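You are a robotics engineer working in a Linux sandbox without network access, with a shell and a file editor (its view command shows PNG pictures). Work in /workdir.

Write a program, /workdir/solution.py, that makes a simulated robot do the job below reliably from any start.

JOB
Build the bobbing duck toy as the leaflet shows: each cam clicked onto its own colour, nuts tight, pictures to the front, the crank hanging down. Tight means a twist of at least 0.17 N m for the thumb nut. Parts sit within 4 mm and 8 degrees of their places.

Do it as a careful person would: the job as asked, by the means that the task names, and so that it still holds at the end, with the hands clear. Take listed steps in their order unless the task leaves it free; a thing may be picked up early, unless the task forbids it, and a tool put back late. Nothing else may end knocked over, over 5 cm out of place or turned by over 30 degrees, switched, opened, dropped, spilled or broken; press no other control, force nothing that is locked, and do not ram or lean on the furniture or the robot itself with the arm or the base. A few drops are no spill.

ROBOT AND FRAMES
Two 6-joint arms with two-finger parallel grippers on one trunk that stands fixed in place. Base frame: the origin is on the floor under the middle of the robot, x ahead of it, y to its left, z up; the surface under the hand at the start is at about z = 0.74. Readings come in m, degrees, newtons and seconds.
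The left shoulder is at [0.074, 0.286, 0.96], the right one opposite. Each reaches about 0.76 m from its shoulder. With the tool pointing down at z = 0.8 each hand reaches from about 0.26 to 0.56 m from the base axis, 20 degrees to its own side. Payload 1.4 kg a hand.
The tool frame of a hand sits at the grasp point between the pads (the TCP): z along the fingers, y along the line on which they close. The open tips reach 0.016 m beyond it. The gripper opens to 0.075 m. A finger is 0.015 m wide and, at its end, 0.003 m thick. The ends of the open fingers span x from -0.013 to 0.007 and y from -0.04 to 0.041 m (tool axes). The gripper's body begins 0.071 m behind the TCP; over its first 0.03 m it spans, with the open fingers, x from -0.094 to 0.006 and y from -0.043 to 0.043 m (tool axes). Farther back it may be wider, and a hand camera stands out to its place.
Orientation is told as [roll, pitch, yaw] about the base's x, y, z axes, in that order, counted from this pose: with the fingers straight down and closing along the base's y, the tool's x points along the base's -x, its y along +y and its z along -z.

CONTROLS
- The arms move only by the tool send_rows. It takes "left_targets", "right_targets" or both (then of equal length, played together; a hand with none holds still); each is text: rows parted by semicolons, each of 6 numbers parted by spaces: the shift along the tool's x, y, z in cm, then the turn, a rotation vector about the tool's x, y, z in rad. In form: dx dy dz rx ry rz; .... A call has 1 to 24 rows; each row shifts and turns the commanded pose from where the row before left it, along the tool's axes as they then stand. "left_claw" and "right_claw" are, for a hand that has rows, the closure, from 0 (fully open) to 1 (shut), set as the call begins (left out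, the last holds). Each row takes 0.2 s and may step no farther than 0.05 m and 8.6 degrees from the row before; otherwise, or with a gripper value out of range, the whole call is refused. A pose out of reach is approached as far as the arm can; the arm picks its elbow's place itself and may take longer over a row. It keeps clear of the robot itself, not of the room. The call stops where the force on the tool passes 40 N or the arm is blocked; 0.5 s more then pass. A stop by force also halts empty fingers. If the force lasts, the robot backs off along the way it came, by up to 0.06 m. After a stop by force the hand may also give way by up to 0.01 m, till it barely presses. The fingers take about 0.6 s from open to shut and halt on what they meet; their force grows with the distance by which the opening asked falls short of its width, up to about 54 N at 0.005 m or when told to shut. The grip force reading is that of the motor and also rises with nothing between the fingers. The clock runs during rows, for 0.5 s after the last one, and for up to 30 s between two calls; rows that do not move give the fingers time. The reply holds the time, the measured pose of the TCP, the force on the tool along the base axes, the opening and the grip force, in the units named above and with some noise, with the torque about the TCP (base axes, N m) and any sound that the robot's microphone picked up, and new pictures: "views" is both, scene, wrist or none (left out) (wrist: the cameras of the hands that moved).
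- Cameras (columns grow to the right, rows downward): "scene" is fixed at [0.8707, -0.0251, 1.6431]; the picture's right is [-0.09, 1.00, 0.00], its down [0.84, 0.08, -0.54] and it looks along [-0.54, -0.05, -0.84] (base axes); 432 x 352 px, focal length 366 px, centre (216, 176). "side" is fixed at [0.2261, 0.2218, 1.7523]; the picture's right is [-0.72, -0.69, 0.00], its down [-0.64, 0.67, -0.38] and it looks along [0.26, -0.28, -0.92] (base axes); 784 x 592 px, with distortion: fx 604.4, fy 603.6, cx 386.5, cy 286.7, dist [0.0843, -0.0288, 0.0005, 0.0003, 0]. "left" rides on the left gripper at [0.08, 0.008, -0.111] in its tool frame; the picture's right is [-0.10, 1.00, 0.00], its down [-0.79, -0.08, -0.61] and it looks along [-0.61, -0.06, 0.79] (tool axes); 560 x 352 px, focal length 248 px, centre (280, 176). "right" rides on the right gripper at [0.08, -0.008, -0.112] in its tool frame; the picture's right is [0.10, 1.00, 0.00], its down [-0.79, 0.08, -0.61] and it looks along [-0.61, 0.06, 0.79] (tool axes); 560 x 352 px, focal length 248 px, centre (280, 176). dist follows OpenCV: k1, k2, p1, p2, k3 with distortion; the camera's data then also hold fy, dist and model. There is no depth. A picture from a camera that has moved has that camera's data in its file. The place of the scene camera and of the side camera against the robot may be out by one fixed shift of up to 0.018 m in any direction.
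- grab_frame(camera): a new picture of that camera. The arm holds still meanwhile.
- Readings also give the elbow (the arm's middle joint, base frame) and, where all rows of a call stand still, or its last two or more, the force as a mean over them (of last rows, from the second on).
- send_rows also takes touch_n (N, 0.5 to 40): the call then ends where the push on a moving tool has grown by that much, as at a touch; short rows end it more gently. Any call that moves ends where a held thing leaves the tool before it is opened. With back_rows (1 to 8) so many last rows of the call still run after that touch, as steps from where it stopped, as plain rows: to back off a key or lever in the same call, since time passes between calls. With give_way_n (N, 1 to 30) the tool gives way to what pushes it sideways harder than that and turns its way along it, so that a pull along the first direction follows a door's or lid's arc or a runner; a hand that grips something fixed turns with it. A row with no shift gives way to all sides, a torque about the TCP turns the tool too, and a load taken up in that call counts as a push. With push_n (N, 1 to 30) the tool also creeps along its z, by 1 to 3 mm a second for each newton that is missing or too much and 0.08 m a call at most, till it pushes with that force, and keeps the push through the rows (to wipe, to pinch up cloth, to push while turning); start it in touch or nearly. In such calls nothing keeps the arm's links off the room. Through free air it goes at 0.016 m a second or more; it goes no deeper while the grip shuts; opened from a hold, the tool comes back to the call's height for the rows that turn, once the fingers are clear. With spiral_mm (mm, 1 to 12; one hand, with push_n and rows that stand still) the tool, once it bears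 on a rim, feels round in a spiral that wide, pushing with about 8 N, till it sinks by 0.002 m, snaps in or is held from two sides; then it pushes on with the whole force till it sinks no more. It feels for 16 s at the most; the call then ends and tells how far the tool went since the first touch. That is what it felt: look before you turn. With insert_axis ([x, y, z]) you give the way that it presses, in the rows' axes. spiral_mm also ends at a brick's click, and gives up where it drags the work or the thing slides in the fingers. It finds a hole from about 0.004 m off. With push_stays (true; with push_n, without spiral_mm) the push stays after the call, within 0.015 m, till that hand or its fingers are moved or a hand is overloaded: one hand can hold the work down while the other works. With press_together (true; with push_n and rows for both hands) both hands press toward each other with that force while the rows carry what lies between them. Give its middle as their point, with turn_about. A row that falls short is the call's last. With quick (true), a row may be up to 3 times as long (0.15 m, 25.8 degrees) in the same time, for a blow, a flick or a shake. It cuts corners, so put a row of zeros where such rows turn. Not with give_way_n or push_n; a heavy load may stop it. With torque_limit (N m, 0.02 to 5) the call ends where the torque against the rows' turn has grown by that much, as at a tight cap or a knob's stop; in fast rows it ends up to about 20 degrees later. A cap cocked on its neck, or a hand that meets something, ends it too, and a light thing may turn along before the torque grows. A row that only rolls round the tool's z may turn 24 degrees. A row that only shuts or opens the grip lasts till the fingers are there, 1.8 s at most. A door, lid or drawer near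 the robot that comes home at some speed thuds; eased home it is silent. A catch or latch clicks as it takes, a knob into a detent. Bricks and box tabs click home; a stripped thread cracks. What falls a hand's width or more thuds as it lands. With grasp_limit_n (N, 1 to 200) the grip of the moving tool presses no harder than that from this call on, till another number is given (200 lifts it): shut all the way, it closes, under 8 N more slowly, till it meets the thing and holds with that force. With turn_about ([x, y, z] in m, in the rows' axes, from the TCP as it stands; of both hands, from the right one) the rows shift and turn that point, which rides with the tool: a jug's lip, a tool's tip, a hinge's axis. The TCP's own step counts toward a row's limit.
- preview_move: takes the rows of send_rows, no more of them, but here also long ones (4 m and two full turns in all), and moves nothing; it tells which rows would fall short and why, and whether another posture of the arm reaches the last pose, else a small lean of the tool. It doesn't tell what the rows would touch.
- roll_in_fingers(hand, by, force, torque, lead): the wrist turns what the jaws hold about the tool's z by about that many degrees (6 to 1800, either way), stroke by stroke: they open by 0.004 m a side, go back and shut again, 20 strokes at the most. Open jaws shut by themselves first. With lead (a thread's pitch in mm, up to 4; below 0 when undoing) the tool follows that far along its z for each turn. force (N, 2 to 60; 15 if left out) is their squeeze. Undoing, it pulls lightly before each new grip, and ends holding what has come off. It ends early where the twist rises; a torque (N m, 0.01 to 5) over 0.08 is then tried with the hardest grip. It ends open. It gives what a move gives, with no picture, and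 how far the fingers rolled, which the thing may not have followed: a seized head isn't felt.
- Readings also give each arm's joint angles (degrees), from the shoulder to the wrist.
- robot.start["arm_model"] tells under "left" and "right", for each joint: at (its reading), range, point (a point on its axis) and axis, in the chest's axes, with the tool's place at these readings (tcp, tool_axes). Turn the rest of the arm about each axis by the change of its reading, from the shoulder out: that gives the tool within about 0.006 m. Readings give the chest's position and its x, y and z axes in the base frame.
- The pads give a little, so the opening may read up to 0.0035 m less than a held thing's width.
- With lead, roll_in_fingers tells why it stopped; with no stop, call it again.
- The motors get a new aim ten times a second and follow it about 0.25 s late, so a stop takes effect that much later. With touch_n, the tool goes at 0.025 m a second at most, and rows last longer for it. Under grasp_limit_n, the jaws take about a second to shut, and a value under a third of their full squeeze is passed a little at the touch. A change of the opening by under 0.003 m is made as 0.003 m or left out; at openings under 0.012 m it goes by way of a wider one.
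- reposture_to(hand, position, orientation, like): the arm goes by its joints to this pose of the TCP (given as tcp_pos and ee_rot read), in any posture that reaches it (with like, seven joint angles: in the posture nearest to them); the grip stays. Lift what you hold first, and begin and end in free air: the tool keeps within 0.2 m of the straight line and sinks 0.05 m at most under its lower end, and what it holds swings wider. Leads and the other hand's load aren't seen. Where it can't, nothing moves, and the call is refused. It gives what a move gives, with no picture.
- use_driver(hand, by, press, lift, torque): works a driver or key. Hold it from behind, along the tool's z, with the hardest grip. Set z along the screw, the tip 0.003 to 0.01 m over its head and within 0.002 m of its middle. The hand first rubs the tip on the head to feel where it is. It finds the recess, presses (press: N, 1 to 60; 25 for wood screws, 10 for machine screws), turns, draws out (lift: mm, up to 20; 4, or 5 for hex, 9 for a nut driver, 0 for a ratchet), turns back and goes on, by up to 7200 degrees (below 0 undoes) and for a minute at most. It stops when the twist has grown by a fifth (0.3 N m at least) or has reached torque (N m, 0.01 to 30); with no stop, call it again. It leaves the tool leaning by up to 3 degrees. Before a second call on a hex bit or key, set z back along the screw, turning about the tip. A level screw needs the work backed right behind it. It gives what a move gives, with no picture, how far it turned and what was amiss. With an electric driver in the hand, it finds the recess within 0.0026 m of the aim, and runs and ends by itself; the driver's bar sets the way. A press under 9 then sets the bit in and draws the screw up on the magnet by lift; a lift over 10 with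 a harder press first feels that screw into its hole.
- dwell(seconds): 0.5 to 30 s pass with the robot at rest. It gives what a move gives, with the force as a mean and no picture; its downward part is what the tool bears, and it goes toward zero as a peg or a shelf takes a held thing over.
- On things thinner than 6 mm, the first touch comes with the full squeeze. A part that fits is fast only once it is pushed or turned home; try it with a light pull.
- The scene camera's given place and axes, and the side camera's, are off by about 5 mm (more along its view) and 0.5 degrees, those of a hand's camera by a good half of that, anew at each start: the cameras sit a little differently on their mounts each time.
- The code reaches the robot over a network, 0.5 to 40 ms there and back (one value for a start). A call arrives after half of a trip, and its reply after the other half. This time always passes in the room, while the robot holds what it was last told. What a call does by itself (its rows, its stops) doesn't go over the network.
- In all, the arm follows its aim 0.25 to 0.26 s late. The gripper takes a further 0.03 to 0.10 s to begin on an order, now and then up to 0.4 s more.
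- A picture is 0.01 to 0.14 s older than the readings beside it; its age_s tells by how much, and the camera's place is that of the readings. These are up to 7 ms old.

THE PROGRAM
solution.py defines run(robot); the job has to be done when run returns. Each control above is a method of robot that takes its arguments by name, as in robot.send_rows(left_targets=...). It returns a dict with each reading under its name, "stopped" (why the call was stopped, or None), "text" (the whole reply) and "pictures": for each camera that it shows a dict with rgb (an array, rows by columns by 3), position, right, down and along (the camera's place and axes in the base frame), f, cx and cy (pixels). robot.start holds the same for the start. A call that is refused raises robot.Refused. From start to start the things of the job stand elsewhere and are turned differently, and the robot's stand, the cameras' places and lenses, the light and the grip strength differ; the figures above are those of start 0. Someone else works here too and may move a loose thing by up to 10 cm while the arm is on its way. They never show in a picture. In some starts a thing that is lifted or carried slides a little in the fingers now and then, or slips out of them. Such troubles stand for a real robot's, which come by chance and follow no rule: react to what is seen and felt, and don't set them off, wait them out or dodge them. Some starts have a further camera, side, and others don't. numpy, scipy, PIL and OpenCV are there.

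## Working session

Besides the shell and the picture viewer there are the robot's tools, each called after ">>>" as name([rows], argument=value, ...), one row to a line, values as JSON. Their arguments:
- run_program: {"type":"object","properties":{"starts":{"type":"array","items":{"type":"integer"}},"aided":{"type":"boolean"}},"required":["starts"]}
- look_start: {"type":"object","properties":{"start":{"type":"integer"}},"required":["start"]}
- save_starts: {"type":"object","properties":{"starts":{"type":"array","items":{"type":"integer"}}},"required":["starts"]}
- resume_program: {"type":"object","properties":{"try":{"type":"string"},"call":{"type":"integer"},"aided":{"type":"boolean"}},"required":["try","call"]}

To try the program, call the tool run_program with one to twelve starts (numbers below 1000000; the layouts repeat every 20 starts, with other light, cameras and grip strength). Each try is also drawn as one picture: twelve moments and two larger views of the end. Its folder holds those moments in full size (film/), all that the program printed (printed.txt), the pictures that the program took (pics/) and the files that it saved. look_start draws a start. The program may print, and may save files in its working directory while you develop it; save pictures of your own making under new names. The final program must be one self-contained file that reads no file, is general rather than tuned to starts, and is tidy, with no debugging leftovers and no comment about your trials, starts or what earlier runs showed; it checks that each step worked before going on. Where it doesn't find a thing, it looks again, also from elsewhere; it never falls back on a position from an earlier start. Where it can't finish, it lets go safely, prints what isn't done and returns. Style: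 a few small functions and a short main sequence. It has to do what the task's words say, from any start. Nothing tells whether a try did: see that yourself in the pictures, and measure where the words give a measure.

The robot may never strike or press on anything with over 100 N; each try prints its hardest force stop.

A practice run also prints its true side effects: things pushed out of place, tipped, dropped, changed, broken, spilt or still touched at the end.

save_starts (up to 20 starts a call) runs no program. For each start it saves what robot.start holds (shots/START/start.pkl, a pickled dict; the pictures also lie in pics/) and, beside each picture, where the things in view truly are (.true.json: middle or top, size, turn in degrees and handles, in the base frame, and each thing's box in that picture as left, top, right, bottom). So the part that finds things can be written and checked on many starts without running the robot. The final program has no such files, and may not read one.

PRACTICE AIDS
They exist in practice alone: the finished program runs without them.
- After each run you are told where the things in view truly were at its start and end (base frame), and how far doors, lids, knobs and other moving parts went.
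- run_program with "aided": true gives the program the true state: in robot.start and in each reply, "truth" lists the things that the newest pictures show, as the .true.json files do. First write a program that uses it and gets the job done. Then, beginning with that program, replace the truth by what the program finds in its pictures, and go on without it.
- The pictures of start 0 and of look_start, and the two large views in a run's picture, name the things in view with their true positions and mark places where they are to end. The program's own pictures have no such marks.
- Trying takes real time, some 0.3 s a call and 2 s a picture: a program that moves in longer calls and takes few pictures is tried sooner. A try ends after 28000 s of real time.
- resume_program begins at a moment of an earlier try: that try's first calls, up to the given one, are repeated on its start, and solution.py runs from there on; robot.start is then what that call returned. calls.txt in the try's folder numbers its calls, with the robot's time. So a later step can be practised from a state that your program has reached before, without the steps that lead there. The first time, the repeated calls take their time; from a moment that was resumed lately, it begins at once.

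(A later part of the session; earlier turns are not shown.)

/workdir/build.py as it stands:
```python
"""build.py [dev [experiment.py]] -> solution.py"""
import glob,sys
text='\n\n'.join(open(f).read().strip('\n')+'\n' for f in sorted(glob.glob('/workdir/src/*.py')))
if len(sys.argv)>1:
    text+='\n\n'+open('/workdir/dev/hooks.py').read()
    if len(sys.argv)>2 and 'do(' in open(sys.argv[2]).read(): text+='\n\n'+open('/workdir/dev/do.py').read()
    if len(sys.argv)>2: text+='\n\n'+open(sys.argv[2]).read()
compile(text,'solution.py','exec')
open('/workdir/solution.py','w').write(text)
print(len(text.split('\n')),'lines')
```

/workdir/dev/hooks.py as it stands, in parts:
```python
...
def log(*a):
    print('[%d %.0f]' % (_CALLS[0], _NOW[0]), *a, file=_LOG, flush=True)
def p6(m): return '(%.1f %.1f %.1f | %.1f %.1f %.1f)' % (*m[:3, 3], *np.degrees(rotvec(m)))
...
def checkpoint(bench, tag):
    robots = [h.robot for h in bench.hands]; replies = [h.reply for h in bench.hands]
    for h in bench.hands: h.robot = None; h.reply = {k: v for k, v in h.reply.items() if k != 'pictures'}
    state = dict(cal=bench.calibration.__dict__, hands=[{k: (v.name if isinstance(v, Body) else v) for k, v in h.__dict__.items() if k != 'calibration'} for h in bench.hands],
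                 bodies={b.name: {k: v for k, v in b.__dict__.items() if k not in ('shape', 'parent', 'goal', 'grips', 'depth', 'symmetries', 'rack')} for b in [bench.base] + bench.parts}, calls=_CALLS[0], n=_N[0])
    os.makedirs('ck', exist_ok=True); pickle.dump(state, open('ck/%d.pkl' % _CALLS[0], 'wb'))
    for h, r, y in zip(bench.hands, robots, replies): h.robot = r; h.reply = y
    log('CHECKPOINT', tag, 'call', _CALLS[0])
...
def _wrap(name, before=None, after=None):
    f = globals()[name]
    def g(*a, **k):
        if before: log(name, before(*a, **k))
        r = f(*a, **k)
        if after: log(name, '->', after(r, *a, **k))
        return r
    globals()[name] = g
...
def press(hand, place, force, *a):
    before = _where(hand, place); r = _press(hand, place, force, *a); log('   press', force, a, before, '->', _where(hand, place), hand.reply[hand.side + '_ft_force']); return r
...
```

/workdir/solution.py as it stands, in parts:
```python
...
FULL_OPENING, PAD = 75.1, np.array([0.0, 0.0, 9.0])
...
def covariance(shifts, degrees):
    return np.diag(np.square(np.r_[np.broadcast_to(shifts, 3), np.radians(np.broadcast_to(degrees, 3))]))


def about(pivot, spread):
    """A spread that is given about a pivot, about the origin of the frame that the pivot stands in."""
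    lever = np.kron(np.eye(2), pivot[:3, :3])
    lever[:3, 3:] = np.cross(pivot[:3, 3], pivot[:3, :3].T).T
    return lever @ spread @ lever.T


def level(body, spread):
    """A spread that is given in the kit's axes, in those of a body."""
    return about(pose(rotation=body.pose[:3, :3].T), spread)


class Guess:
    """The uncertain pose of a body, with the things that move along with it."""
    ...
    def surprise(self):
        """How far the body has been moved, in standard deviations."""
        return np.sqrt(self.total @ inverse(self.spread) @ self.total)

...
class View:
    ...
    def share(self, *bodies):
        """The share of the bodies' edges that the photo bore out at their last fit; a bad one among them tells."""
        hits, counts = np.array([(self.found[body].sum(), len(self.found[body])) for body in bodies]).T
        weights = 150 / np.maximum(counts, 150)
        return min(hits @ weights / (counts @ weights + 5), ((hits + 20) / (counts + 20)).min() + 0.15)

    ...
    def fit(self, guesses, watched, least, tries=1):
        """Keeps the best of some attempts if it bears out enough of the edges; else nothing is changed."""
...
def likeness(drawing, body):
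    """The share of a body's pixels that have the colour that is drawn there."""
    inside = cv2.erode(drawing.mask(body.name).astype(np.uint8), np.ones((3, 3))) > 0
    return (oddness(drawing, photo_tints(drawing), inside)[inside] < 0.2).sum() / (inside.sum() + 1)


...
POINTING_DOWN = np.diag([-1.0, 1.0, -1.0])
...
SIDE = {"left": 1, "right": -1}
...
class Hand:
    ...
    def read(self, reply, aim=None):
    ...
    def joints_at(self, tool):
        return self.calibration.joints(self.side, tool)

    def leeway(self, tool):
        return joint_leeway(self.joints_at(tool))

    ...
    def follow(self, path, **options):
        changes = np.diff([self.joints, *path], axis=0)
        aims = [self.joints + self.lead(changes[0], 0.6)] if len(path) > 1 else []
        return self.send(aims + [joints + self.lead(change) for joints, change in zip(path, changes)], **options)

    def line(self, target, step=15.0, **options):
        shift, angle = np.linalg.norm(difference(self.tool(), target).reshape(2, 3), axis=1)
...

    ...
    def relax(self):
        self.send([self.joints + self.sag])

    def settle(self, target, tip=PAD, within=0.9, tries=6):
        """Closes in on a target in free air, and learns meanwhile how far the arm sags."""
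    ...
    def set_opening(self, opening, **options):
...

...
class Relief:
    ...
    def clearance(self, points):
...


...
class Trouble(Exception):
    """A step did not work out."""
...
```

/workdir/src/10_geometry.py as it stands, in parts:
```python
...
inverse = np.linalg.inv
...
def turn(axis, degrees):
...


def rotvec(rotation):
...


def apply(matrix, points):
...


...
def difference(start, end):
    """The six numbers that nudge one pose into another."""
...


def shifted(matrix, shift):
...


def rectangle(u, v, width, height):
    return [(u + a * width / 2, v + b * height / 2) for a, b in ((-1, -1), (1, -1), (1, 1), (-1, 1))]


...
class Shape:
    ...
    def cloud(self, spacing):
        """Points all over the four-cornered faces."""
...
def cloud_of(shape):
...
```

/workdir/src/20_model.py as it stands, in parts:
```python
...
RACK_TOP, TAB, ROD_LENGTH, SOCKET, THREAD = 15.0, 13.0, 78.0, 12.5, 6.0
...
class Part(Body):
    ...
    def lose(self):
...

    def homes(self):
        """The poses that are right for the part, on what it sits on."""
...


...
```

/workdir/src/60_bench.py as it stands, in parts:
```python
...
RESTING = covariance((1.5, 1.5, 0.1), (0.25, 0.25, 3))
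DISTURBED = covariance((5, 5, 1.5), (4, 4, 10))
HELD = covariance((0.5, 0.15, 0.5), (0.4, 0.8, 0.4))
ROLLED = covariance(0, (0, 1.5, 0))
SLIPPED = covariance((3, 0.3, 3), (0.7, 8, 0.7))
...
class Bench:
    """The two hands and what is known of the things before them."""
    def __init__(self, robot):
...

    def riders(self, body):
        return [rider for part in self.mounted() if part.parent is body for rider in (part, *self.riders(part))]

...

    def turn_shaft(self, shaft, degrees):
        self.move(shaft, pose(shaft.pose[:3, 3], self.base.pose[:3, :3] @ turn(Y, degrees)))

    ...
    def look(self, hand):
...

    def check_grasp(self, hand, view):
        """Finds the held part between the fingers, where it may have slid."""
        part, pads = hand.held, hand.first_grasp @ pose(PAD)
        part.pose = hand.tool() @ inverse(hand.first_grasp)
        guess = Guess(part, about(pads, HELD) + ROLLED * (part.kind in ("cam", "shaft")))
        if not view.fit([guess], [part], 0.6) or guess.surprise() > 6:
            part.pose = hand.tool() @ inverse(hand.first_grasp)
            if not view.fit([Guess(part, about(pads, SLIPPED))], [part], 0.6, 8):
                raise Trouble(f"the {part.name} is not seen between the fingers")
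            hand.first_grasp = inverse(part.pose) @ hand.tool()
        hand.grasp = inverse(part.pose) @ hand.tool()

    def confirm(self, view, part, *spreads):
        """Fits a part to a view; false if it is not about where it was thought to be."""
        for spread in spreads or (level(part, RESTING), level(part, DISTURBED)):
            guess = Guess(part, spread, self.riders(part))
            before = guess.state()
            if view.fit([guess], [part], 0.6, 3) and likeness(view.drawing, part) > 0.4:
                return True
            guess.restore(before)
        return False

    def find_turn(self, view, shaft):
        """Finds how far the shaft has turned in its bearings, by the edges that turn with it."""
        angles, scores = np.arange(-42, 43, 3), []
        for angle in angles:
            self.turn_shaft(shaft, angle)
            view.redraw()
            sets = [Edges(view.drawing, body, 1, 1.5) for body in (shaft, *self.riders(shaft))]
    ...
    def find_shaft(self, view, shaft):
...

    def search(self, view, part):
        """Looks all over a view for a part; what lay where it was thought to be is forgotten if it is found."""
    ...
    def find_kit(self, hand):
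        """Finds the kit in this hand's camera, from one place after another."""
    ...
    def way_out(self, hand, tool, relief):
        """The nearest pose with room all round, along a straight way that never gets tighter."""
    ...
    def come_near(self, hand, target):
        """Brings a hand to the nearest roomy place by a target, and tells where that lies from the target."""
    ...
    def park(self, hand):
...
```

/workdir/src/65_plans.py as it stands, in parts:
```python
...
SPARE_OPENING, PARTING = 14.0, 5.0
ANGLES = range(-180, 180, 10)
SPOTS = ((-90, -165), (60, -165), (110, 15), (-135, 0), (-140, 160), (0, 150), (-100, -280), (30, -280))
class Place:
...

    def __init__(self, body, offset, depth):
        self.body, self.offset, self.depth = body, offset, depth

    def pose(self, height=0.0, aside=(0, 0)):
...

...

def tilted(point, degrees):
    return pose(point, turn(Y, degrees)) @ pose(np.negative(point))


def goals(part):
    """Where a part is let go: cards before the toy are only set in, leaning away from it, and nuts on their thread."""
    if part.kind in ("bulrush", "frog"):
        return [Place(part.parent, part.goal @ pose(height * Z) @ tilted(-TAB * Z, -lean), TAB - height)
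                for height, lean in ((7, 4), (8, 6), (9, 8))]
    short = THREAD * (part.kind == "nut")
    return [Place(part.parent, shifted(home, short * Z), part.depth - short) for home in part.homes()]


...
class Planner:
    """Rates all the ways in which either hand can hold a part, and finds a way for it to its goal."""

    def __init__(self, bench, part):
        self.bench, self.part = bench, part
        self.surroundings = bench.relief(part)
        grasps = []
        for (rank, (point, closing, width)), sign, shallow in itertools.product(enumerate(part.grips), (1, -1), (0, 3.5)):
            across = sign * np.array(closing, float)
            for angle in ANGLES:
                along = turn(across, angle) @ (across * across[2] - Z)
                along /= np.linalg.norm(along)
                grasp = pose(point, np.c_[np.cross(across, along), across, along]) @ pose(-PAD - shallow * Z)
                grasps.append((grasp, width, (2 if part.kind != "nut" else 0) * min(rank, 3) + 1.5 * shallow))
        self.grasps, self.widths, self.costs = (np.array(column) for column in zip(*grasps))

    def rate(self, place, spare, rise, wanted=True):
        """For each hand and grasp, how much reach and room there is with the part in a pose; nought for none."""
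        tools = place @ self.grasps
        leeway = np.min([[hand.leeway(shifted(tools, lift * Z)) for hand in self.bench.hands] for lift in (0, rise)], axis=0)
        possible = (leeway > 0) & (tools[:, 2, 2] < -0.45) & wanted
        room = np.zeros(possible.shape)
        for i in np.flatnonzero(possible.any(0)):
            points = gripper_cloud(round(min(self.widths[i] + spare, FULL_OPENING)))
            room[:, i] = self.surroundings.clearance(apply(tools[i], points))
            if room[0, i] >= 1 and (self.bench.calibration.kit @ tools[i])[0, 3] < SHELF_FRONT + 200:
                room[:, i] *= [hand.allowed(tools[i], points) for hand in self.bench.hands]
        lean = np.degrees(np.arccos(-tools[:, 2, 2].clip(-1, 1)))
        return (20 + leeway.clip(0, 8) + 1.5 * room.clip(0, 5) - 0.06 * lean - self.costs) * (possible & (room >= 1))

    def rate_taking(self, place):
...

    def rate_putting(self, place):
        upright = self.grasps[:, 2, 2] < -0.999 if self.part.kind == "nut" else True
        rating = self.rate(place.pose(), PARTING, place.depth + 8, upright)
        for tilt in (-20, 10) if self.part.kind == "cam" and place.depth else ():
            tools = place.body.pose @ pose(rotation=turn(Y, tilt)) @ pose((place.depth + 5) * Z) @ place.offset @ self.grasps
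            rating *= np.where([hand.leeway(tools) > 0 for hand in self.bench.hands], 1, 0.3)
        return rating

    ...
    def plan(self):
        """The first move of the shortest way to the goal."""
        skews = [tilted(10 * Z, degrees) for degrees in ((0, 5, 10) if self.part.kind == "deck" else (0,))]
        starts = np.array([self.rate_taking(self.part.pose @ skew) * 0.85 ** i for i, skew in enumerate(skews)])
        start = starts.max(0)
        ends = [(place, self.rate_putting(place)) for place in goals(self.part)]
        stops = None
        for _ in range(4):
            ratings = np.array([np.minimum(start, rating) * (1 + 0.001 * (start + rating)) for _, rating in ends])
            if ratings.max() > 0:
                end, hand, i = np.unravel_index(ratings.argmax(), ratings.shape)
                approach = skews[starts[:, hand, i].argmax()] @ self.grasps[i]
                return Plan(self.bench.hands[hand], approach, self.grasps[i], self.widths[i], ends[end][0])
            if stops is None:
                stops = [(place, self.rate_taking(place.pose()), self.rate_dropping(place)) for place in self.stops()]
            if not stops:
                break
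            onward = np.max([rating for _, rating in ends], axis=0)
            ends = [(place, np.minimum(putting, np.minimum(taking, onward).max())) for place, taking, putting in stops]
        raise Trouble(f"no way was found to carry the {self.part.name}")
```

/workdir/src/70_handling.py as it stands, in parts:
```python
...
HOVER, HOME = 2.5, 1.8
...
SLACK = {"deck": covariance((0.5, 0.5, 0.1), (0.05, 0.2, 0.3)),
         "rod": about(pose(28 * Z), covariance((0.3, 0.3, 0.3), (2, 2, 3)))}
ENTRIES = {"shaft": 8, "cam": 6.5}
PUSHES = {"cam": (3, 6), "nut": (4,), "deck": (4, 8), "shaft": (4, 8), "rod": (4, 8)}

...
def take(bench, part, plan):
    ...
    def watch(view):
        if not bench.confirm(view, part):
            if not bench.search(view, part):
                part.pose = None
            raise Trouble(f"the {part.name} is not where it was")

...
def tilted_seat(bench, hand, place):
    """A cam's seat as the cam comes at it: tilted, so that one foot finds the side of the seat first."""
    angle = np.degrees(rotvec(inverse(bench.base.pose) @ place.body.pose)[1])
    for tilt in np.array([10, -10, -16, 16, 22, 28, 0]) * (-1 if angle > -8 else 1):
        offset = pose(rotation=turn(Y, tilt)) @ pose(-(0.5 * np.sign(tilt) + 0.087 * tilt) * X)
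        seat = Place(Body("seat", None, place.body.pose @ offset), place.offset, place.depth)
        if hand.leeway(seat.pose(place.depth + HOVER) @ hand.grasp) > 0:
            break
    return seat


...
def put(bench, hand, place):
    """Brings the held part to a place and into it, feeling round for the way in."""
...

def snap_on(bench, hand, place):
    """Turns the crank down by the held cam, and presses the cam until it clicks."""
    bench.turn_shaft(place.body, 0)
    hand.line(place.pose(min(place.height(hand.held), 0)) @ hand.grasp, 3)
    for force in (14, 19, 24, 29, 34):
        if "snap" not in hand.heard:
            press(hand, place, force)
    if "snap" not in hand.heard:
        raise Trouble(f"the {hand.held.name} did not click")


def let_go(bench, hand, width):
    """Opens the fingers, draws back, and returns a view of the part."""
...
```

```bash
cd /workdir && python3 - <<'EOF'
def sub(p,a,b):
    s=open(p).read(); assert s.count(a)>=1,(p,a); open(p,'w').write(s.replace(a,b))
def cut(p,a,b,new):
    s=open(p).read(); i=s.index(a); j=s.index(b,i) if b else len(s); open(p,'w').write(s[:i]+new+s[j:])
p='src/65_plans.py'
sub(p,'''    def __init__(self, body, offset, depth):
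        self.body, self.offset, self.depth = body, offset, depth
''','''    def __init__(self, body, offset, depth, merit=1.0):
        self.body, self.offset, self.depth, self.merit = body, offset, depth, merit
''')
sub(p,'''TAB - height)
                for height, lean in ((7, 4), (8, 6), (9, 8))]''','''TAB - height, merit)
                for height, lean, merit in ((6, 3, 1.0), (8, 7, 0.8), (10, 10, 0.5))]''')
cut(p,'''    def __init__(self, bench, part):''','''    def rate(self''','''    def __init__(self, bench, part, grips=None):
        self.bench, self.part, self.holder = bench, part, bench.holder(part)
        self.surroundings = bench.relief(part)
        rings = [(self.holder.grasp, self.holder.held_width + 1, 0)] if self.holder else []
        for (rank, (point, closing, width)), sign, shallow in itertools.product(enumerate(grips or part.grips), (1, -1), (0, 3.5)):
            across = sign * np.array(closing, float)
            along = (across * across[2] - Z) / np.linalg.norm(across * across[2] - Z)
            grasp = pose(point, np.c_[np.cross(across, along), across, along]) @ pose(-PAD)
            rings.append((grasp, width, 2 * min(rank, 3) * (part.kind != "nut") + 1.5 * shallow, shallow))
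        grasps = [(grasp @ tilted(PAD, angle) @ pose(-sum(shallow) * Z), width, cost)
                  for grasp, width, cost, *shallow in rings for angle in ANGLES]
        self.grasps, self.widths, self.costs = (np.array(column) for column in zip(*grasps))

''')
sub(p,"rings = [(self.holder.grasp, self.holder.held_width + 1, 0)]","rings = [(self.holder.grasp, self.holder.held_width + 1, 0, 0)]")
sub(p,'''pose(-sum(shallow) * Z), width, cost)
                  for grasp, width, cost, *shallow in''','''pose(-shallow * Z), width, cost)
                  for grasp, width, cost, shallow in''')
sub(p,"ANGLES = range(-180, 180, 10)","ANGLES = range(0, 360, 10)")
sub(p,'''self.grasps[:, 2, 2] < -0.999 if''','''self.grasps[:, 2, 2] < -0.998 if''')
sub(p,'''        rating = self.rate(place.pose(), PARTING, place.depth + 8, upright)
''','''        rating = place.merit * self.rate(place.pose(), PARTING, place.depth + 8, upright)
''')
sub(p,'''        start = starts.max(0)
''','''        if self.holder:
            starts[:] = 0
            starts[0, self.bench.hands.index(self.holder), 0] = 40
        start = starts.max(0)
''')
# ---- bench
p='src/60_bench.py'
sub(p,'''    def riders(self, body):''','''    def holder(self, part):
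        return next((hand for hand in self.hands if hand.held is part), None)

    def riders(self, body):''')
cut(p,'''    def check_grasp(''','''    def confirm(''','''    def check_grasp(self, hand, view):
        """Finds the held part between the fingers, where it may have slid."""
        part, pads, before = hand.held, hand.first_grasp @ pose(PAD), hand.grasp
        part.pose = hand.tool() @ inverse(hand.first_grasp)
        guess = Guess(part, about(pads, HELD) + ROLLED * (part.kind in ("cam", "shaft")))
        if not view.fit([guess], [part], 0.6) or guess.surprise() > 6:
            part.pose = hand.tool() @ inverse(hand.first_grasp)
            if not view.fit([Guess(part, about(pads, SLIPPED))], [part], 0.6, 8) and likeness(view.drawing, part) < 0.7:
                self.find_grasp(hand, view)
            hand.first_grasp = inverse(part.pose) @ hand.tool()
        hand.grasp = inverse(part.pose) @ hand.tool()
        shift, angle = np.linalg.norm(difference(before @ pose(PAD), hand.grasp @ pose(PAD)).reshape(2, 3), axis=1)
        if shift > 4 or np.degrees(angle) > 6:
            raise Trouble(f"the {part.name} has slid in the fingers")

    def find_grasp(self, hand, view):
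        """Finds a part that has swung round between the pads."""
        part, best = hand.held, (0, None)
        for angle in range(0, 360, 15):
            grasp = hand.first_grasp @ tilted(PAD, angle)
            part.pose = hand.tool() @ inverse(grasp)
            if view.fit([Guess(part, about(grasp @ pose(PAD), 2 * SLIPPED))], [part], 0.55, 2):
                best = max(best, (view.share(part) + 0.3 * likeness(view.drawing, part), part.pose), key=lambda pair: pair[0])
        if best[0] < 0.75:
            raise Trouble(f"the {part.name} is not seen between the fingers")
        part.pose = best[1]

''')
s=open('src/65_plans.py').read(); t='''def tilted(point, degrees):
    return pose(point, turn(Y, degrees)) @ pose(np.negative(point))


'''
open('src/65_plans.py','w').write(s.replace(t,''))
sub('src/10_geometry.py','def rectangle(',t+'def rectangle(')
# ---- handling
p='src/70_handling.py'
sub(p,'''"rod": (4, 8)}''','''"rod": (4, 8), "frog": (1, 4)}''')
sub(p,'''            if not bench.search(view, part):
                part.pose = None
''','''            if not bench.search(view, part):
                part.lose()
''')
cut(p,'def snap_on(',None,'''def let_go(bench, hand):
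    """Opens the fingers and draws back."""
    hand.relax()
    hand.held = None
    hand.set_opening(hand.width + 1 + PARTING)
    hand.line(bench.way_out(hand, hand.tool(), bench.relief()), 6)
''')
open('src/75_fastening.py','w').write('''# ----------------------------------------------------------------- fastening

SNUG, TIGHT = 0.2, 0.36
NUT_GRIP = 10 + PAD[2]


def snap_on(bench, hand, place):
    """Turns the crank down by the held cam, and presses the cam until it clicks."""
    cam = hand.held
    bench.turn_shaft(place.body, 0)
    hand.line(place.pose(min(place.height(cam), 0)) @ hand.grasp, 3)
    for force in (14, 19, 24, 29, 34):
        if "snap" not in hand.heard:
            press(hand, place, force)
    if "snap" not in hand.heard:
        hand.line(place.pose(place.depth + 6) @ hand.grasp, 3)
        if place.height(cam) > 3:
            raise Trouble(f"the {cam.name} did not click")
    hand.grasp = inverse(place.pose()) @ hand.tool()


def on_stud(bench, hand, nut, height):
    """The hand's pose upright over a nut's stud, turned as it is now."""
    closing = hand.tool()[:3, 1]
    point = apply(bench.base.pose @ nut.goal, (height + NUT_GRIP) * Z)
    return pose(point, turn(Z, np.degrees(np.arctan2(-closing[0], closing[1]))) @ POINTING_DOWN)


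def room_to_roll(hand, tool, sense):
    return next((angle for angle in range(0, 300, 5) if hand.leeway(tool @ pose(rotation=turn(Z, sense * (angle + 5)))) < 0), 0)


def roll(hand, tool, degrees, step, weight=0.0, **options):
    angles = np.linspace(0, degrees, int(abs(degrees) / step) + 2)[1:]
    return hand.follow([hand.joints_at(tool @ pose(rotation=turn(Z, angle))) for angle in angles], weight, **options)


def stroke(bench, hand, height):
    """Turns the held nut as far as the wrist goes, slowly where it gets stiff; tells how far, or None once it is tight."""
    first, slow_steps = room_to_roll(hand, on_stud(bench, hand, hand.held, height), 1), 0
    for _ in range(30):
        tool = on_stud(bench, hand, hand.held, height)
        room = room_to_roll(hand, tool, 1)
        if room < 10:
            break
        if slow_steps:
            roll(hand, tool, 5, 3, 12)
            if hand.twist > TIGHT:
                return None
            slow_steps = 2 if hand.twist > SNUG else slow_steps - 1
        elif not roll(hand, tool, room / np.ceil(room / 120), 5.5, 7, torque_limit=SNUG) or hand.twist > SNUG:
            slow_steps = 2
    return first - room


def screw_on(bench, hand):
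    """Runs the held nut down its stud, stroke by stroke, until it is tight. Bearing down keeps the base from turning."""
    nut, height = hand.held, THREAD
    for _ in range(24):
        turned = stroke(bench, hand, height)
        if turned is None:
            hand.grasp = inverse(bench.base.pose @ nut.goal) @ hand.tool()
            return
        height = max(height - turned / 360, 0)
        hand.relax()
        hand.held = None
        hand.set_opening(45)
        tool = on_stud(bench, hand, nut, height)
        roll(hand, tool, -30 * (room_to_roll(hand, tool, -1) // 30), 15, quick=True)
        nut.pose = bench.base.pose @ nut.goal @ pose(height * Z)
        bench.look(hand)
        hand.settle(on_stud(bench, hand, nut, height), within=1.3, tries=2)
        hand.set_opening(0)
        hand.held, hand.grasp = nut, inverse(nut.pose) @ hand.tool()
        hand.first_grasp = hand.grasp
    let_go(bench, hand)
    raise Trouble(f"the {nut.name} does not get tight")


def hang_crank(bench, shaft):
    """Looks at the crank, and centres its handle between the fingers until it hangs straight down."""
    for _ in range(4):
        planner = Planner(bench, shaft, [((0, -135, -22), X, 30)])
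        hanging = bench.base.pose @ shaft.goal
        ratings = planner.rate_taking(hanging)
        side, i = np.unravel_index(ratings.argmax(), ratings.shape)
        if ratings.max() == 0:
            break
        hand, grasp = bench.hands[side], planner.grasps[i]
        hand.set_opening(planner.widths[i] + SPARE_OPENING)
        bench.come_near(hand, hanging @ grasp)
        bench.find_shaft(bench.look(hand), shaft)
        if abs(bench.shaft_angle(shaft)) < 3.5:
            return
        hand.line(pose(shaft.pose[:3, 3], bench.base.pose[:3, :3]) @ grasp, 4)
        hand.settle(pose(shaft.pose[:3, 3], bench.base.pose[:3, :3]) @ grasp, within=0.6)
        for opening in (30, 21, 13):
            hand.set_opening(opening)
        bench.turn_shaft(shaft, 0)
        let_go(bench, hand)
    raise Trouble("the crank does not hang straight down")
''')
sub('src/60_bench.py','''    def turn_shaft(self''','''    def shaft_angle(self, shaft):
        return np.degrees(rotvec(inverse(self.base.pose) @ shaft.pose)[1])

    def turn_shaft(self''')
sub('src/70_handling.py','''    angle = np.degrees(rotvec(inverse(bench.base.pose) @ place.body.pose)[1])
    for tilt in np.array([10, -10, -16, 16, 22, 28, 0]) * (-1 if angle > -8 else 1):''','''    for tilt in np.array([10, -10, -16, 16, 22, 28, 0]) * (-1 if bench.shaft_angle(place.body) > -8 else 1):''')
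open('src/90_main.py','w').write('''# ------------------------------------------------------------- main sequence

SURVEY = [(x, side * y, 0) for side in (-1, 1)
          for x, y in ((-140, 270), (-50, 270), (-140, 170), (-140, 340), (-60, 350), (0, 120), (-100, 20), (10, 0), (60, 270))]
SETTLED = covariance((0.7, 0.7, 1), (2, 2, 1))
FAILURES = (Trouble, np.linalg.LinAlgError)


def views(bench, points, headings=(0,)):
    """Views of one point after another, each by the nearer hand that reaches over it."""
    for point, heading in itertools.product(points, headings):
        across = apply(bench.calibration.kit, point)[1]
        for lean, hand in itertools.product((5, 25), sorted(bench.hands, key=lambda hand: -SIDE[hand.side] * across)):
            tool = pose(point, turn(Z, heading) @ turn(Y, -lean)) @ pose((50, 0, 130), POINTING_DOWN)
            if hand.leeway(tool) > 0 and not hand.held:
                bench.come_near(hand, tool)
                yield bench.look(hand)
                break


def find(bench, parts):
    """Looks for parts where they were last seen, and then all over the mat."""
    hints = [part.last_seen * (1, 1, 0) for part in parts if part.last_seen is not None]
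    for view in itertools.chain(views(bench, hints, (0, 60, -60)), views(bench, SURVEY)):
        for part in sorted(parts, key=lambda part: part.kind == "nut"):
            if part.pose is None:
                bench.search(view, part)
        if all(part.pose is not None for part in parts):
            return True
    return False


def is_home(bench, part):
    """Whether a part sits in its place; its pose is then told by the symmetry that is turned least."""
    parent = part.parent.pose if part.kind == "cam" else bench.base.pose @ part.parent.goal
    middle = pose(cloud_of(part.shape).mean(0))
    home = parent @ part.homes()[0]
    part.pose = min((part.pose @ symmetry for symmetry in part.symmetries), key=lambda place: np.linalg.norm(difference(home, place)[3:]))
    miss = difference(home @ middle, part.pose @ middle) if part.kind != "shaft" else difference(home, part.pose) * (1, 1, 1, 1, 0, 1)
    return np.linalg.norm(miss[:3]) < 3.5 and np.degrees(np.linalg.norm(miss[3:6 - (part.kind == "nut")])) < 7


def inspect(bench, hand, part, place):
    """Looks at a part that was let go, if need be from other sides."""
    spread = level(part, 2 * RESTING) if place.body is bench.mat else SLACK.get(part.kind, SETTLED)
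    part.mounted = place.body is not bench.mat
    for view in itertools.chain([bench.look(hand)], views(bench, [part.pose[:3, 3]], (0, 60, -60))):
        if part.kind == "cam" and part.mounted:
            bench.find_shaft(view, part.parent)
        if bench.confirm(view, part, spread, level(part, DISTURBED)):
            part.mounted = part.mounted and is_home(bench, part)
            return
    part.lose()


def carry(bench, part):
    """Moves a part into its place, or to a spot from which it can be taken there."""
    if part.pose is None and not find(bench, [part]):
        raise Trouble(f"the {part.name} was not found")
    plan = Planner(bench, part).plan()
    hand, place = plan.hand, plan.place
    if not hand.held:
        take(bench, part, plan)
    put(bench, hand, place)
    if part.kind == "cam" and place.depth:
        snap_on(bench, hand, place)
    if part.kind == "nut" and place.depth:
        screw_on(bench, hand)
    let_go(bench, hand)
    inspect(bench, hand, part, place)


def persevere(robot, step, done, tries):
    """Repeats a step, each time from what is known by then, until it is done."""
    for _ in range(tries):
        try:
            step()
        except (*FAILURES, robot.Refused) as trouble:
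            print(f"Trying again: {trouble}.")
        else:
            if done():
                return True
    return False


def get_bearings(bench):
    left, right = bench.hands
    for hand, other in ((left, right), (right, left)):
        bench.park(other)
        bench.find_kit(hand)
    find(bench, [part for part in bench.parts if part.pose is None])


def clear_hands(bench):
    for hand in bench.hands:
        if hand.held:
            set_down(bench, hand)
        bench.park(hand)


def set_down(bench, hand):
    """Lowers what a hand holds onto a free spot of the mat, however it hangs, and lets it go."""
    part, relief = hand.held, bench.relief(hand.held)
    points = apply(hand.tool(), hand.cloud())
    shifts = [np.r_[spot, 1] - np.r_[part.pose[:2, 3], points[:, 2].min()] for spot in SPOTS]
    shift = max(shifts, key=lambda shift: (hand.leeway(shifted(hand.tool(), shift)) > 0, relief.clearance(points + shift + 14 * Z)))
    target = shifted(hand.tool(), shift)
    bench.come_near(hand, target)
    hand.line(target, 4, touch_n=8)
    let_go(bench, hand)
    part.lose()


def run(robot):
    bench = Bench(robot)
    shaft = next(part for part in bench.parts if part.kind == "shaft")
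    going = persevere(robot, lambda: get_bearings(bench), lambda: True, 3)
    for part in bench.parts:
        going = going and persevere(robot, lambda: carry(bench, part), lambda: part.mounted, 10)
    hanging = going and persevere(robot, lambda: hang_crank(bench, shaft), lambda: True, 2)
    persevere(robot, lambda: clear_hands(bench), lambda: True, 3)
    undone = [part.name for part in bench.parts if not part.mounted] + ["the hanging crank"] * (not hanging)
    print("Not done: " + ", ".join(undone) if undone else "The toy is built.")
''')
p='dev/hooks.py'
s=open(p).read()
s+='''_carry = carry
def carry(bench, p):
    _BENCH[0] = bench
    checkpoint(bench, 'carry ' + p.name)
    try: _carry(bench, p)
    except Trouble as t: log('TROUBLE', t); raise
    except Exception: log('ERROR', traceback.format_exc()); raise
    log('DONE' if p.mounted else 'NOT HOME', p.name, 'lost' if p.pose is None else p6(inverse(bench.base.pose @ p.goal) @ p.pose))
_wrap('stroke', None, lambda r, b, h, z: '%s height %.1f twist %.2f' % (r, z, h.twist))
_wrap('roll', None, lambda r, h, t, d, *a, **k: '%.0f %s twist %.2f' % (d, r, h.twist))
_wrap('hang_crank', lambda b, s: '', lambda r, b, s: 'angle %.1f base %s' % (b.shaft_angle(s), p6(b.base.pose)))
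_wrap('put', lambda b, h, pl: '%s -> %s %s' % (h.held.name, pl.body.name, p6(pl.offset)))
def print(*a, **k):
    import builtins
    if 'file' in k: return builtins.print(*a, **k)
    log('PRINT', *a)
    if not str(a[0]).startswith('Trying'): builtins.print(*a)
'''
open(p,'w').write(s)
EOF
python3 build.py dev && python3 -c "import runpy; runpy.run_path('solution.py')" && cd dev && python3 feas.py 2>&1 | cut -c1-200
```

```text
2059 lines
[(359, -110), (359, -60), (359, 90), (409, -60), (409, 40), (459, -60), (459, -10)]
right cheek  r  w58 t50 L10/20 c9/9|l  w58 t30 L21/ 7 c9/9|l  w58 t 0 L 9/ 9 c9/9|l  w58 t40 L21/ 8 c9/2|l  w58 t20 L14/ 8 c9/9|l  w58 t40 L16/ 0 c9/2|l  w58 t40 L17/ 7 c9/2 2s
left cheek   l  w58 t 0 L 8/ 9 c9/9|l  w58 t 0 L 9/14 c9/9|l  w58 t 9 L13/24 c9/9|l  w58 t 9 L 8/13 c9/9|l  w58 t20 L14/20 c9/9|l  w58 t30 L13/13 c9/9|l  w58 t30 L14/15 c9/9 2s
crank shaft  r  w13 t 0 L 9/20 c9/7|r  w13 t 9 L 9/19 c9/9|l  w13 t20 L12/21 c9/9|r  w13 t30 L 7/19 c9/7|l  w13 t30 L 8/19 c9/7|r  w13 t33 L 9/21 c9/7|r  w13 t33 L 7/19 c9/7 2s
blue cam     r  w37 t 0 L19/21 c7/9|r  w37 t 0 L23/19 c7/9|r  w37 t 9 L21/10 c7/9|r  w37 t 0 L19/15 c7/9|r  w37 t 9 L18/10 c7/9|r  w37 t 0 L13/ 9 c7/9|r  w37 t 9 L13/ 9 c7/9 2s
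green cam    r  w44 t 0 L23/19 c5/7|r  w44 t 0 L23/16 c5/7|r  w44 t20 L21/11 c3/9|r  w44 t 0 L18/12 c5/7|r  w44 t20 L18/11 c3/9|r  w44 t 9 L13/ 9 c3/9|r  w44 t20 L13/ 9 c3/9 2s
red cam      r  w35 t20 L22/21 c5/5|r  w35 t20 L23/19 c5/5|l  w35 t50 L 4/28 c2/3|r  w35 t20 L18/15 c5/5|r  w35 t30 L17/11 c7/1|r  w35 t20 L13/10 c5/5|r  w35 t30 L11/ 9 c7/1 2s
pond deck    r  w58 t 4 L27/17 c3/9|r  w58 t 4 L24/13 c3/9|l  w58 t 4 L26/16 c3/9|r  w58 t 0 L23/ 9 c3/9|l  w58 t 0 L21/ 7 c3/9|r  w58 t 9 L23/ 6 c2/9|r  w58 t20 L22/ 6 c1/9 2s
left nut     r  w25 t 0 L14/ 9 c3/7|r  w25 t 0 L15/ 9 c3/7|l  w25 t 0 L 4/18 c3/7|r  w25 t 0 L26/ 3 c3/7|l  w25 t 0 L 3/12 c3/7|r* w25 t 0 L22/21 c3/3|r* w25 t 0 L29/17 c3/3 13s
right nut    r  w25 t 0 L28/21 c3/7|r  w25 t 0 L21/20 c3/7|r  w25 t 0 L16/10 c3/7|r  w25 t 0 L31/16 c3/7|r  w25 t 0 L26/ 9 c3/7|r  w25 t 0 L28/10 c3/7|r  w25 t 0 L29/ 8 c3/7 3s
teal wave    l  w 4 t20 L27/ 7 c3/3|l  w 4 t 9 L27/ 8 c3/3|l  w 4 t 0 L17/17 c5/5|l  w 4 t20 L24/ 8 c3/3|l  w 4 t 0 L24/ 9 c5/5|l  w 4 t30 L20/ 7 c2/2|l  w 4 t20 L19/ 7 c3/3 2s
navy wave    l  w 4 t30 L23/ 9 c9/9|l  w 4 t20 L22/ 9 c9/9|l  w 4 t 0 L19/14 c9/9|l  w 4 t30 L18/ 8 c9/9|l  w 4 t 9 L18/ 8 c9/9|l  w 4 t50 L12/10 c9/9|l  w 4 t40 L11/ 9 c9/9 1s
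red  ro      r  w10 t 0 L15/10 c9/5|r  w10 t 9 L15/11 c9/5|r  w10 t40 L16/11 c9/3|r  w10 t20 L 9/10 c9/5|r  w10 t40 L10/11 c9/3|r  w10 t30 L14/11 c9/7|r  w10 t40 L18/11 c9/7 2s
green        r  w10 t 9 L14/17 c9/5|r  w10 t 9 L15/14 c9/5|r  w10 t30 L15/ 8 c9/7|r  w10 t 9 L 8/10 c9/5|r  w10 t30 L 9/10 c9/7|r  w10 t30 L14/14 c9/7|r  w10 t30 L14/10 c9/7 2s
blue  r      r  w10 t 9 L12/19 c9/5|r  w10 t 9 L14/17 c9/5|r  w10 t20 L13/ 9 c9/5|r  w10 t20 L 8/16 c9/5|r  w10 t20 L 8/10 c9/5|r  w10 t30 L13/17 c9/5|r  w10 t30 L14/14 c9/5 2s
red  du      r  w17 t 9 L25/15 c3/5|r  w17 t 9 L30/11 c3/5|r  w17 t30 L29/ 6 c2/5|r  w17 t 9 L26/ 6 c3/5|r  w17 t30 L26/ 6 c2/5|r  w17 t20 L22/ 3 c3/5|r  w17 t30 L22/ 4 c2/5 2s
green        r  w17 t 9 L 8/17 c3/3|r  w17 t 9 L20/15 c3/3|r  w17 t20 L31/ 6 c3/3|r  w17 t 9 L21/10 c3/3|r  w17 t20 L28/ 6 c3/3|r  w17 t20 L15/ 8 c3/3|r  w17 t30 L18/ 8 c2/3 2s
blue  d      r  w17 t 9 L23/11 c3/3|r  w17 t 0 L11/15 c5/3|r  w17 t 9 L30/ 6 c3/3|r  w17 t 0 L14/11 c5/3|r  w17 t 9 L26/ 6 c3/3|r  w17 t 9 L10/ 8 c3/3|r  w17 t20 L12/ 8 c3/2 2s
right bulrus r  w 4 t 9 L11/28 c9/7|r  w 4 t20 L11/28 c9/7|l  w 4 t 0 L31/16 c9/7|r  w 4 t30 L12/26 c9/5|l  w 4 t 0 L27/ 8 c9/7|r  w 4 t30 L 8/22 c9/5|r  w 4 t40 L 8/22 c9/5 2s
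left bulrush l  w 4 t20 L31/19 c9/5|l  w 4 t20 L26/22 c9/5|l  w 4 t 9 L26/ 9 c9/7|l  w 4 t20 L26/19 c9/5|l  w 4 t20 L24/ 7 c9/5|l  w 4 t20 L24/15 c9/5|l  w 4 t20 L16/18 c9/5 2s
card frog    l  w 4 t 9 L30/10 c9/2|l  w 4 t 0 L30/11 c9/3|l  w 4 t 0 L20/24 c9/3|l  w 4 t 0 L27/ 7 c9/3|l  w 4 t 0 L29/17 c9/3|l  w 4 t 9 L24/ 8 c9/2|l  w 4 t 0 L25/ 9 c9/3 2s
```

```bash
cd /workdir && ls && wc -l src/*.py && cat src/90_main.py
```

```text
build.py
dev
exp
pics
runs
shots
solution.py
src
start0
tmp
   16 src/00_head.py
  132 src/10_geometry.py
  192 src/20_model.py
  103 src/30_vision.py
  105 src/31_edges.py
  149 src/32_fit.py
  128 src/35_search.py
  104 src/40_kinematics.py
  203 src/45_hand.py
   48 src/50_planning.py
  259 src/60_bench.py
  113 src/65_plans.py
  126 src/70_handling.py
  101 src/75_fastening.py
  123 src/90_main.py
 1902 total
# ------------------------------------------------------------- main sequence

SURVEY = [(x, side * y, 0) for side in (-1, 1)
          for x, y in ((-140, 270), (-50, 270), (-140, 170), (-140, 340), (-60, 350), (0, 120), (-100, 20), (10, 0), (60, 270))]
SETTLED = covariance((0.7, 0.7, 1), (2, 2, 1))
FAILURES = (Trouble, np.linalg.LinAlgError)


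def views(bench, points, headings=(0,)):
    """Views of one point after another, each by the nearer hand that reaches over it."""
    for point, heading in itertools.product(points, headings):
        across = apply(bench.calibration.kit, point)[1]
        for lean, hand in itertools.product((5, 25), sorted(bench.hands, key=lambda hand: -SIDE[hand.side] * across)):
            tool = pose(point, turn(Z, heading) @ turn(Y, -lean)) @ pose((50, 0, 130), POINTING_DOWN)
            if hand.leeway(tool) > 0 and not hand.held:
                bench.come_near(hand, tool)
                yield bench.look(hand)
                break


def find(bench, parts):
    """Looks for parts where they were last seen, and then all over the mat."""
    hints = [part.last_seen * (1, 1, 0) for part in parts if part.last_seen is not None]
    for view in itertools.chain(views(bench, hints, (0, 60, -60)), views(bench, SURVEY)):
        for part in sorted(parts, key=lambda part: part.kind == "nut"):
            if part.pose is None:
                bench.search(view, part)
        if all(part.pose is not None for part in parts):
            return True
    return False


def is_home(bench, part):
    """Whether a part sits in its place; its pose is then told by the symmetry that is turned least."""
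    parent = part.parent.pose if part.kind == "cam" else bench.base.pose @ part.parent.goal
    middle = pose(cloud_of(part.shape).mean(0))
    home = parent @ part.homes()[0]
    part.pose = min((part.pose @ symmetry for symmetry in part.symmetries), key=lambda place: np.linalg.norm(difference(home, place)[3:]))
    miss = difference(home @ middle, part.pose @ middle) if part.kind != "shaft" else difference(home, part.pose) * (1, 1, 1, 1, 0, 1)
    return np.linalg.norm(miss[:3]) < 3.5 and np.degrees(np.linalg.norm(miss[3:6 - (part.kind == "nut")])) < 7


def inspect(bench, hand, part, place):
    """Looks at a part that was let go, if need be from other sides."""
    spread = level(part, 2 * RESTING) if place.body is bench.mat else SLACK.get(part.kind, SETTLED)
    part.mounted = place.body is not bench.mat
    for view in itertools.chain([bench.look(hand)], views(bench, [part.pose[:3, 3]], (0, 60, -60))):
        if part.kind == "cam" and part.mounted:
            bench.find_shaft(view, part.parent)
        if bench.confirm(view, part, spread, level(part, DISTURBED)):
            part.mounted = part.mounted and is_home(bench, part)
            return
    part.lose()


def carry(bench, part):
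    """Moves a part into its place, or to a spot from which it can be taken there."""
    if part.pose is None and not find(bench, [part]):
        raise Trouble(f"the {part.name} was not found")
    plan = Planner(bench, part).plan()
    hand, place = plan.hand, plan.place
    if not hand.held:
        take(bench, part, plan)
    put(bench, hand, place)
    if part.kind == "cam" and place.depth:
        snap_on(bench, hand, place)
    if part.kind == "nut" and place.depth:
        screw_on(bench, hand)
    let_go(bench, hand)
    inspect(bench, hand, part, place)


def persevere(robot, step, done, tries):
    """Repeats a step, each time from what is known by then, until it is done."""
    for _ in range(tries):
        try:
            step()
        except (*FAILURES, robot.Refused) as trouble:
            print(f"Trying again: {trouble}.")
        else:
            if done():
                return True
    return False


def get_bearings(bench):
    left, right = bench.hands
    for hand, other in ((left, right), (right, left)):
        bench.park(other)
        bench.find_kit(hand)
    find(bench, [part for part in bench.parts if part.pose is None])


def clear_hands(bench):
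    for hand in bench.hands:
        if hand.held:
            set_down(bench, hand)
        bench.park(hand)


def set_down(bench, hand):
    """Lowers what a hand holds onto a free spot of the mat, however it hangs, and lets it go."""
    part, relief = hand.held, bench.relief(hand.held)
    points = apply(hand.tool(), hand.cloud())
    shifts = [np.r_[spot, 1] - np.r_[part.pose[:2, 3], points[:, 2].min()] for spot in SPOTS]
    shift = max(shifts, key=lambda shift: (hand.leeway(shifted(hand.tool(), shift)) > 0, relief.clearance(points + shift + 14 * Z)))
    target = shifted(hand.tool(), shift)
    bench.come_near(hand, target)
    hand.line(target, 4, touch_n=8)
    let_go(bench, hand)
    part.lose()


def run(robot):
    bench = Bench(robot)
    shaft = next(part for part in bench.parts if part.kind == "shaft")
    going = persevere(robot, lambda: get_bearings(bench), lambda: True, 3)
    for part in bench.parts:
        going = going and persevere(robot, lambda: carry(bench, part), lambda: part.mounted, 10)
    hanging = going and persevere(robot, lambda: hang_crank(bench, shaft), lambda: True, 2)
    persevere(robot, lambda: clear_hands(bench), lambda: True, 3)
    undone = [part.name for part in bench.parts if not part.mounted] + ["the hanging crank"] * (not hanging)
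    print("Not done: " + ", ".join(undone) if undone else "The toy is built.")
```

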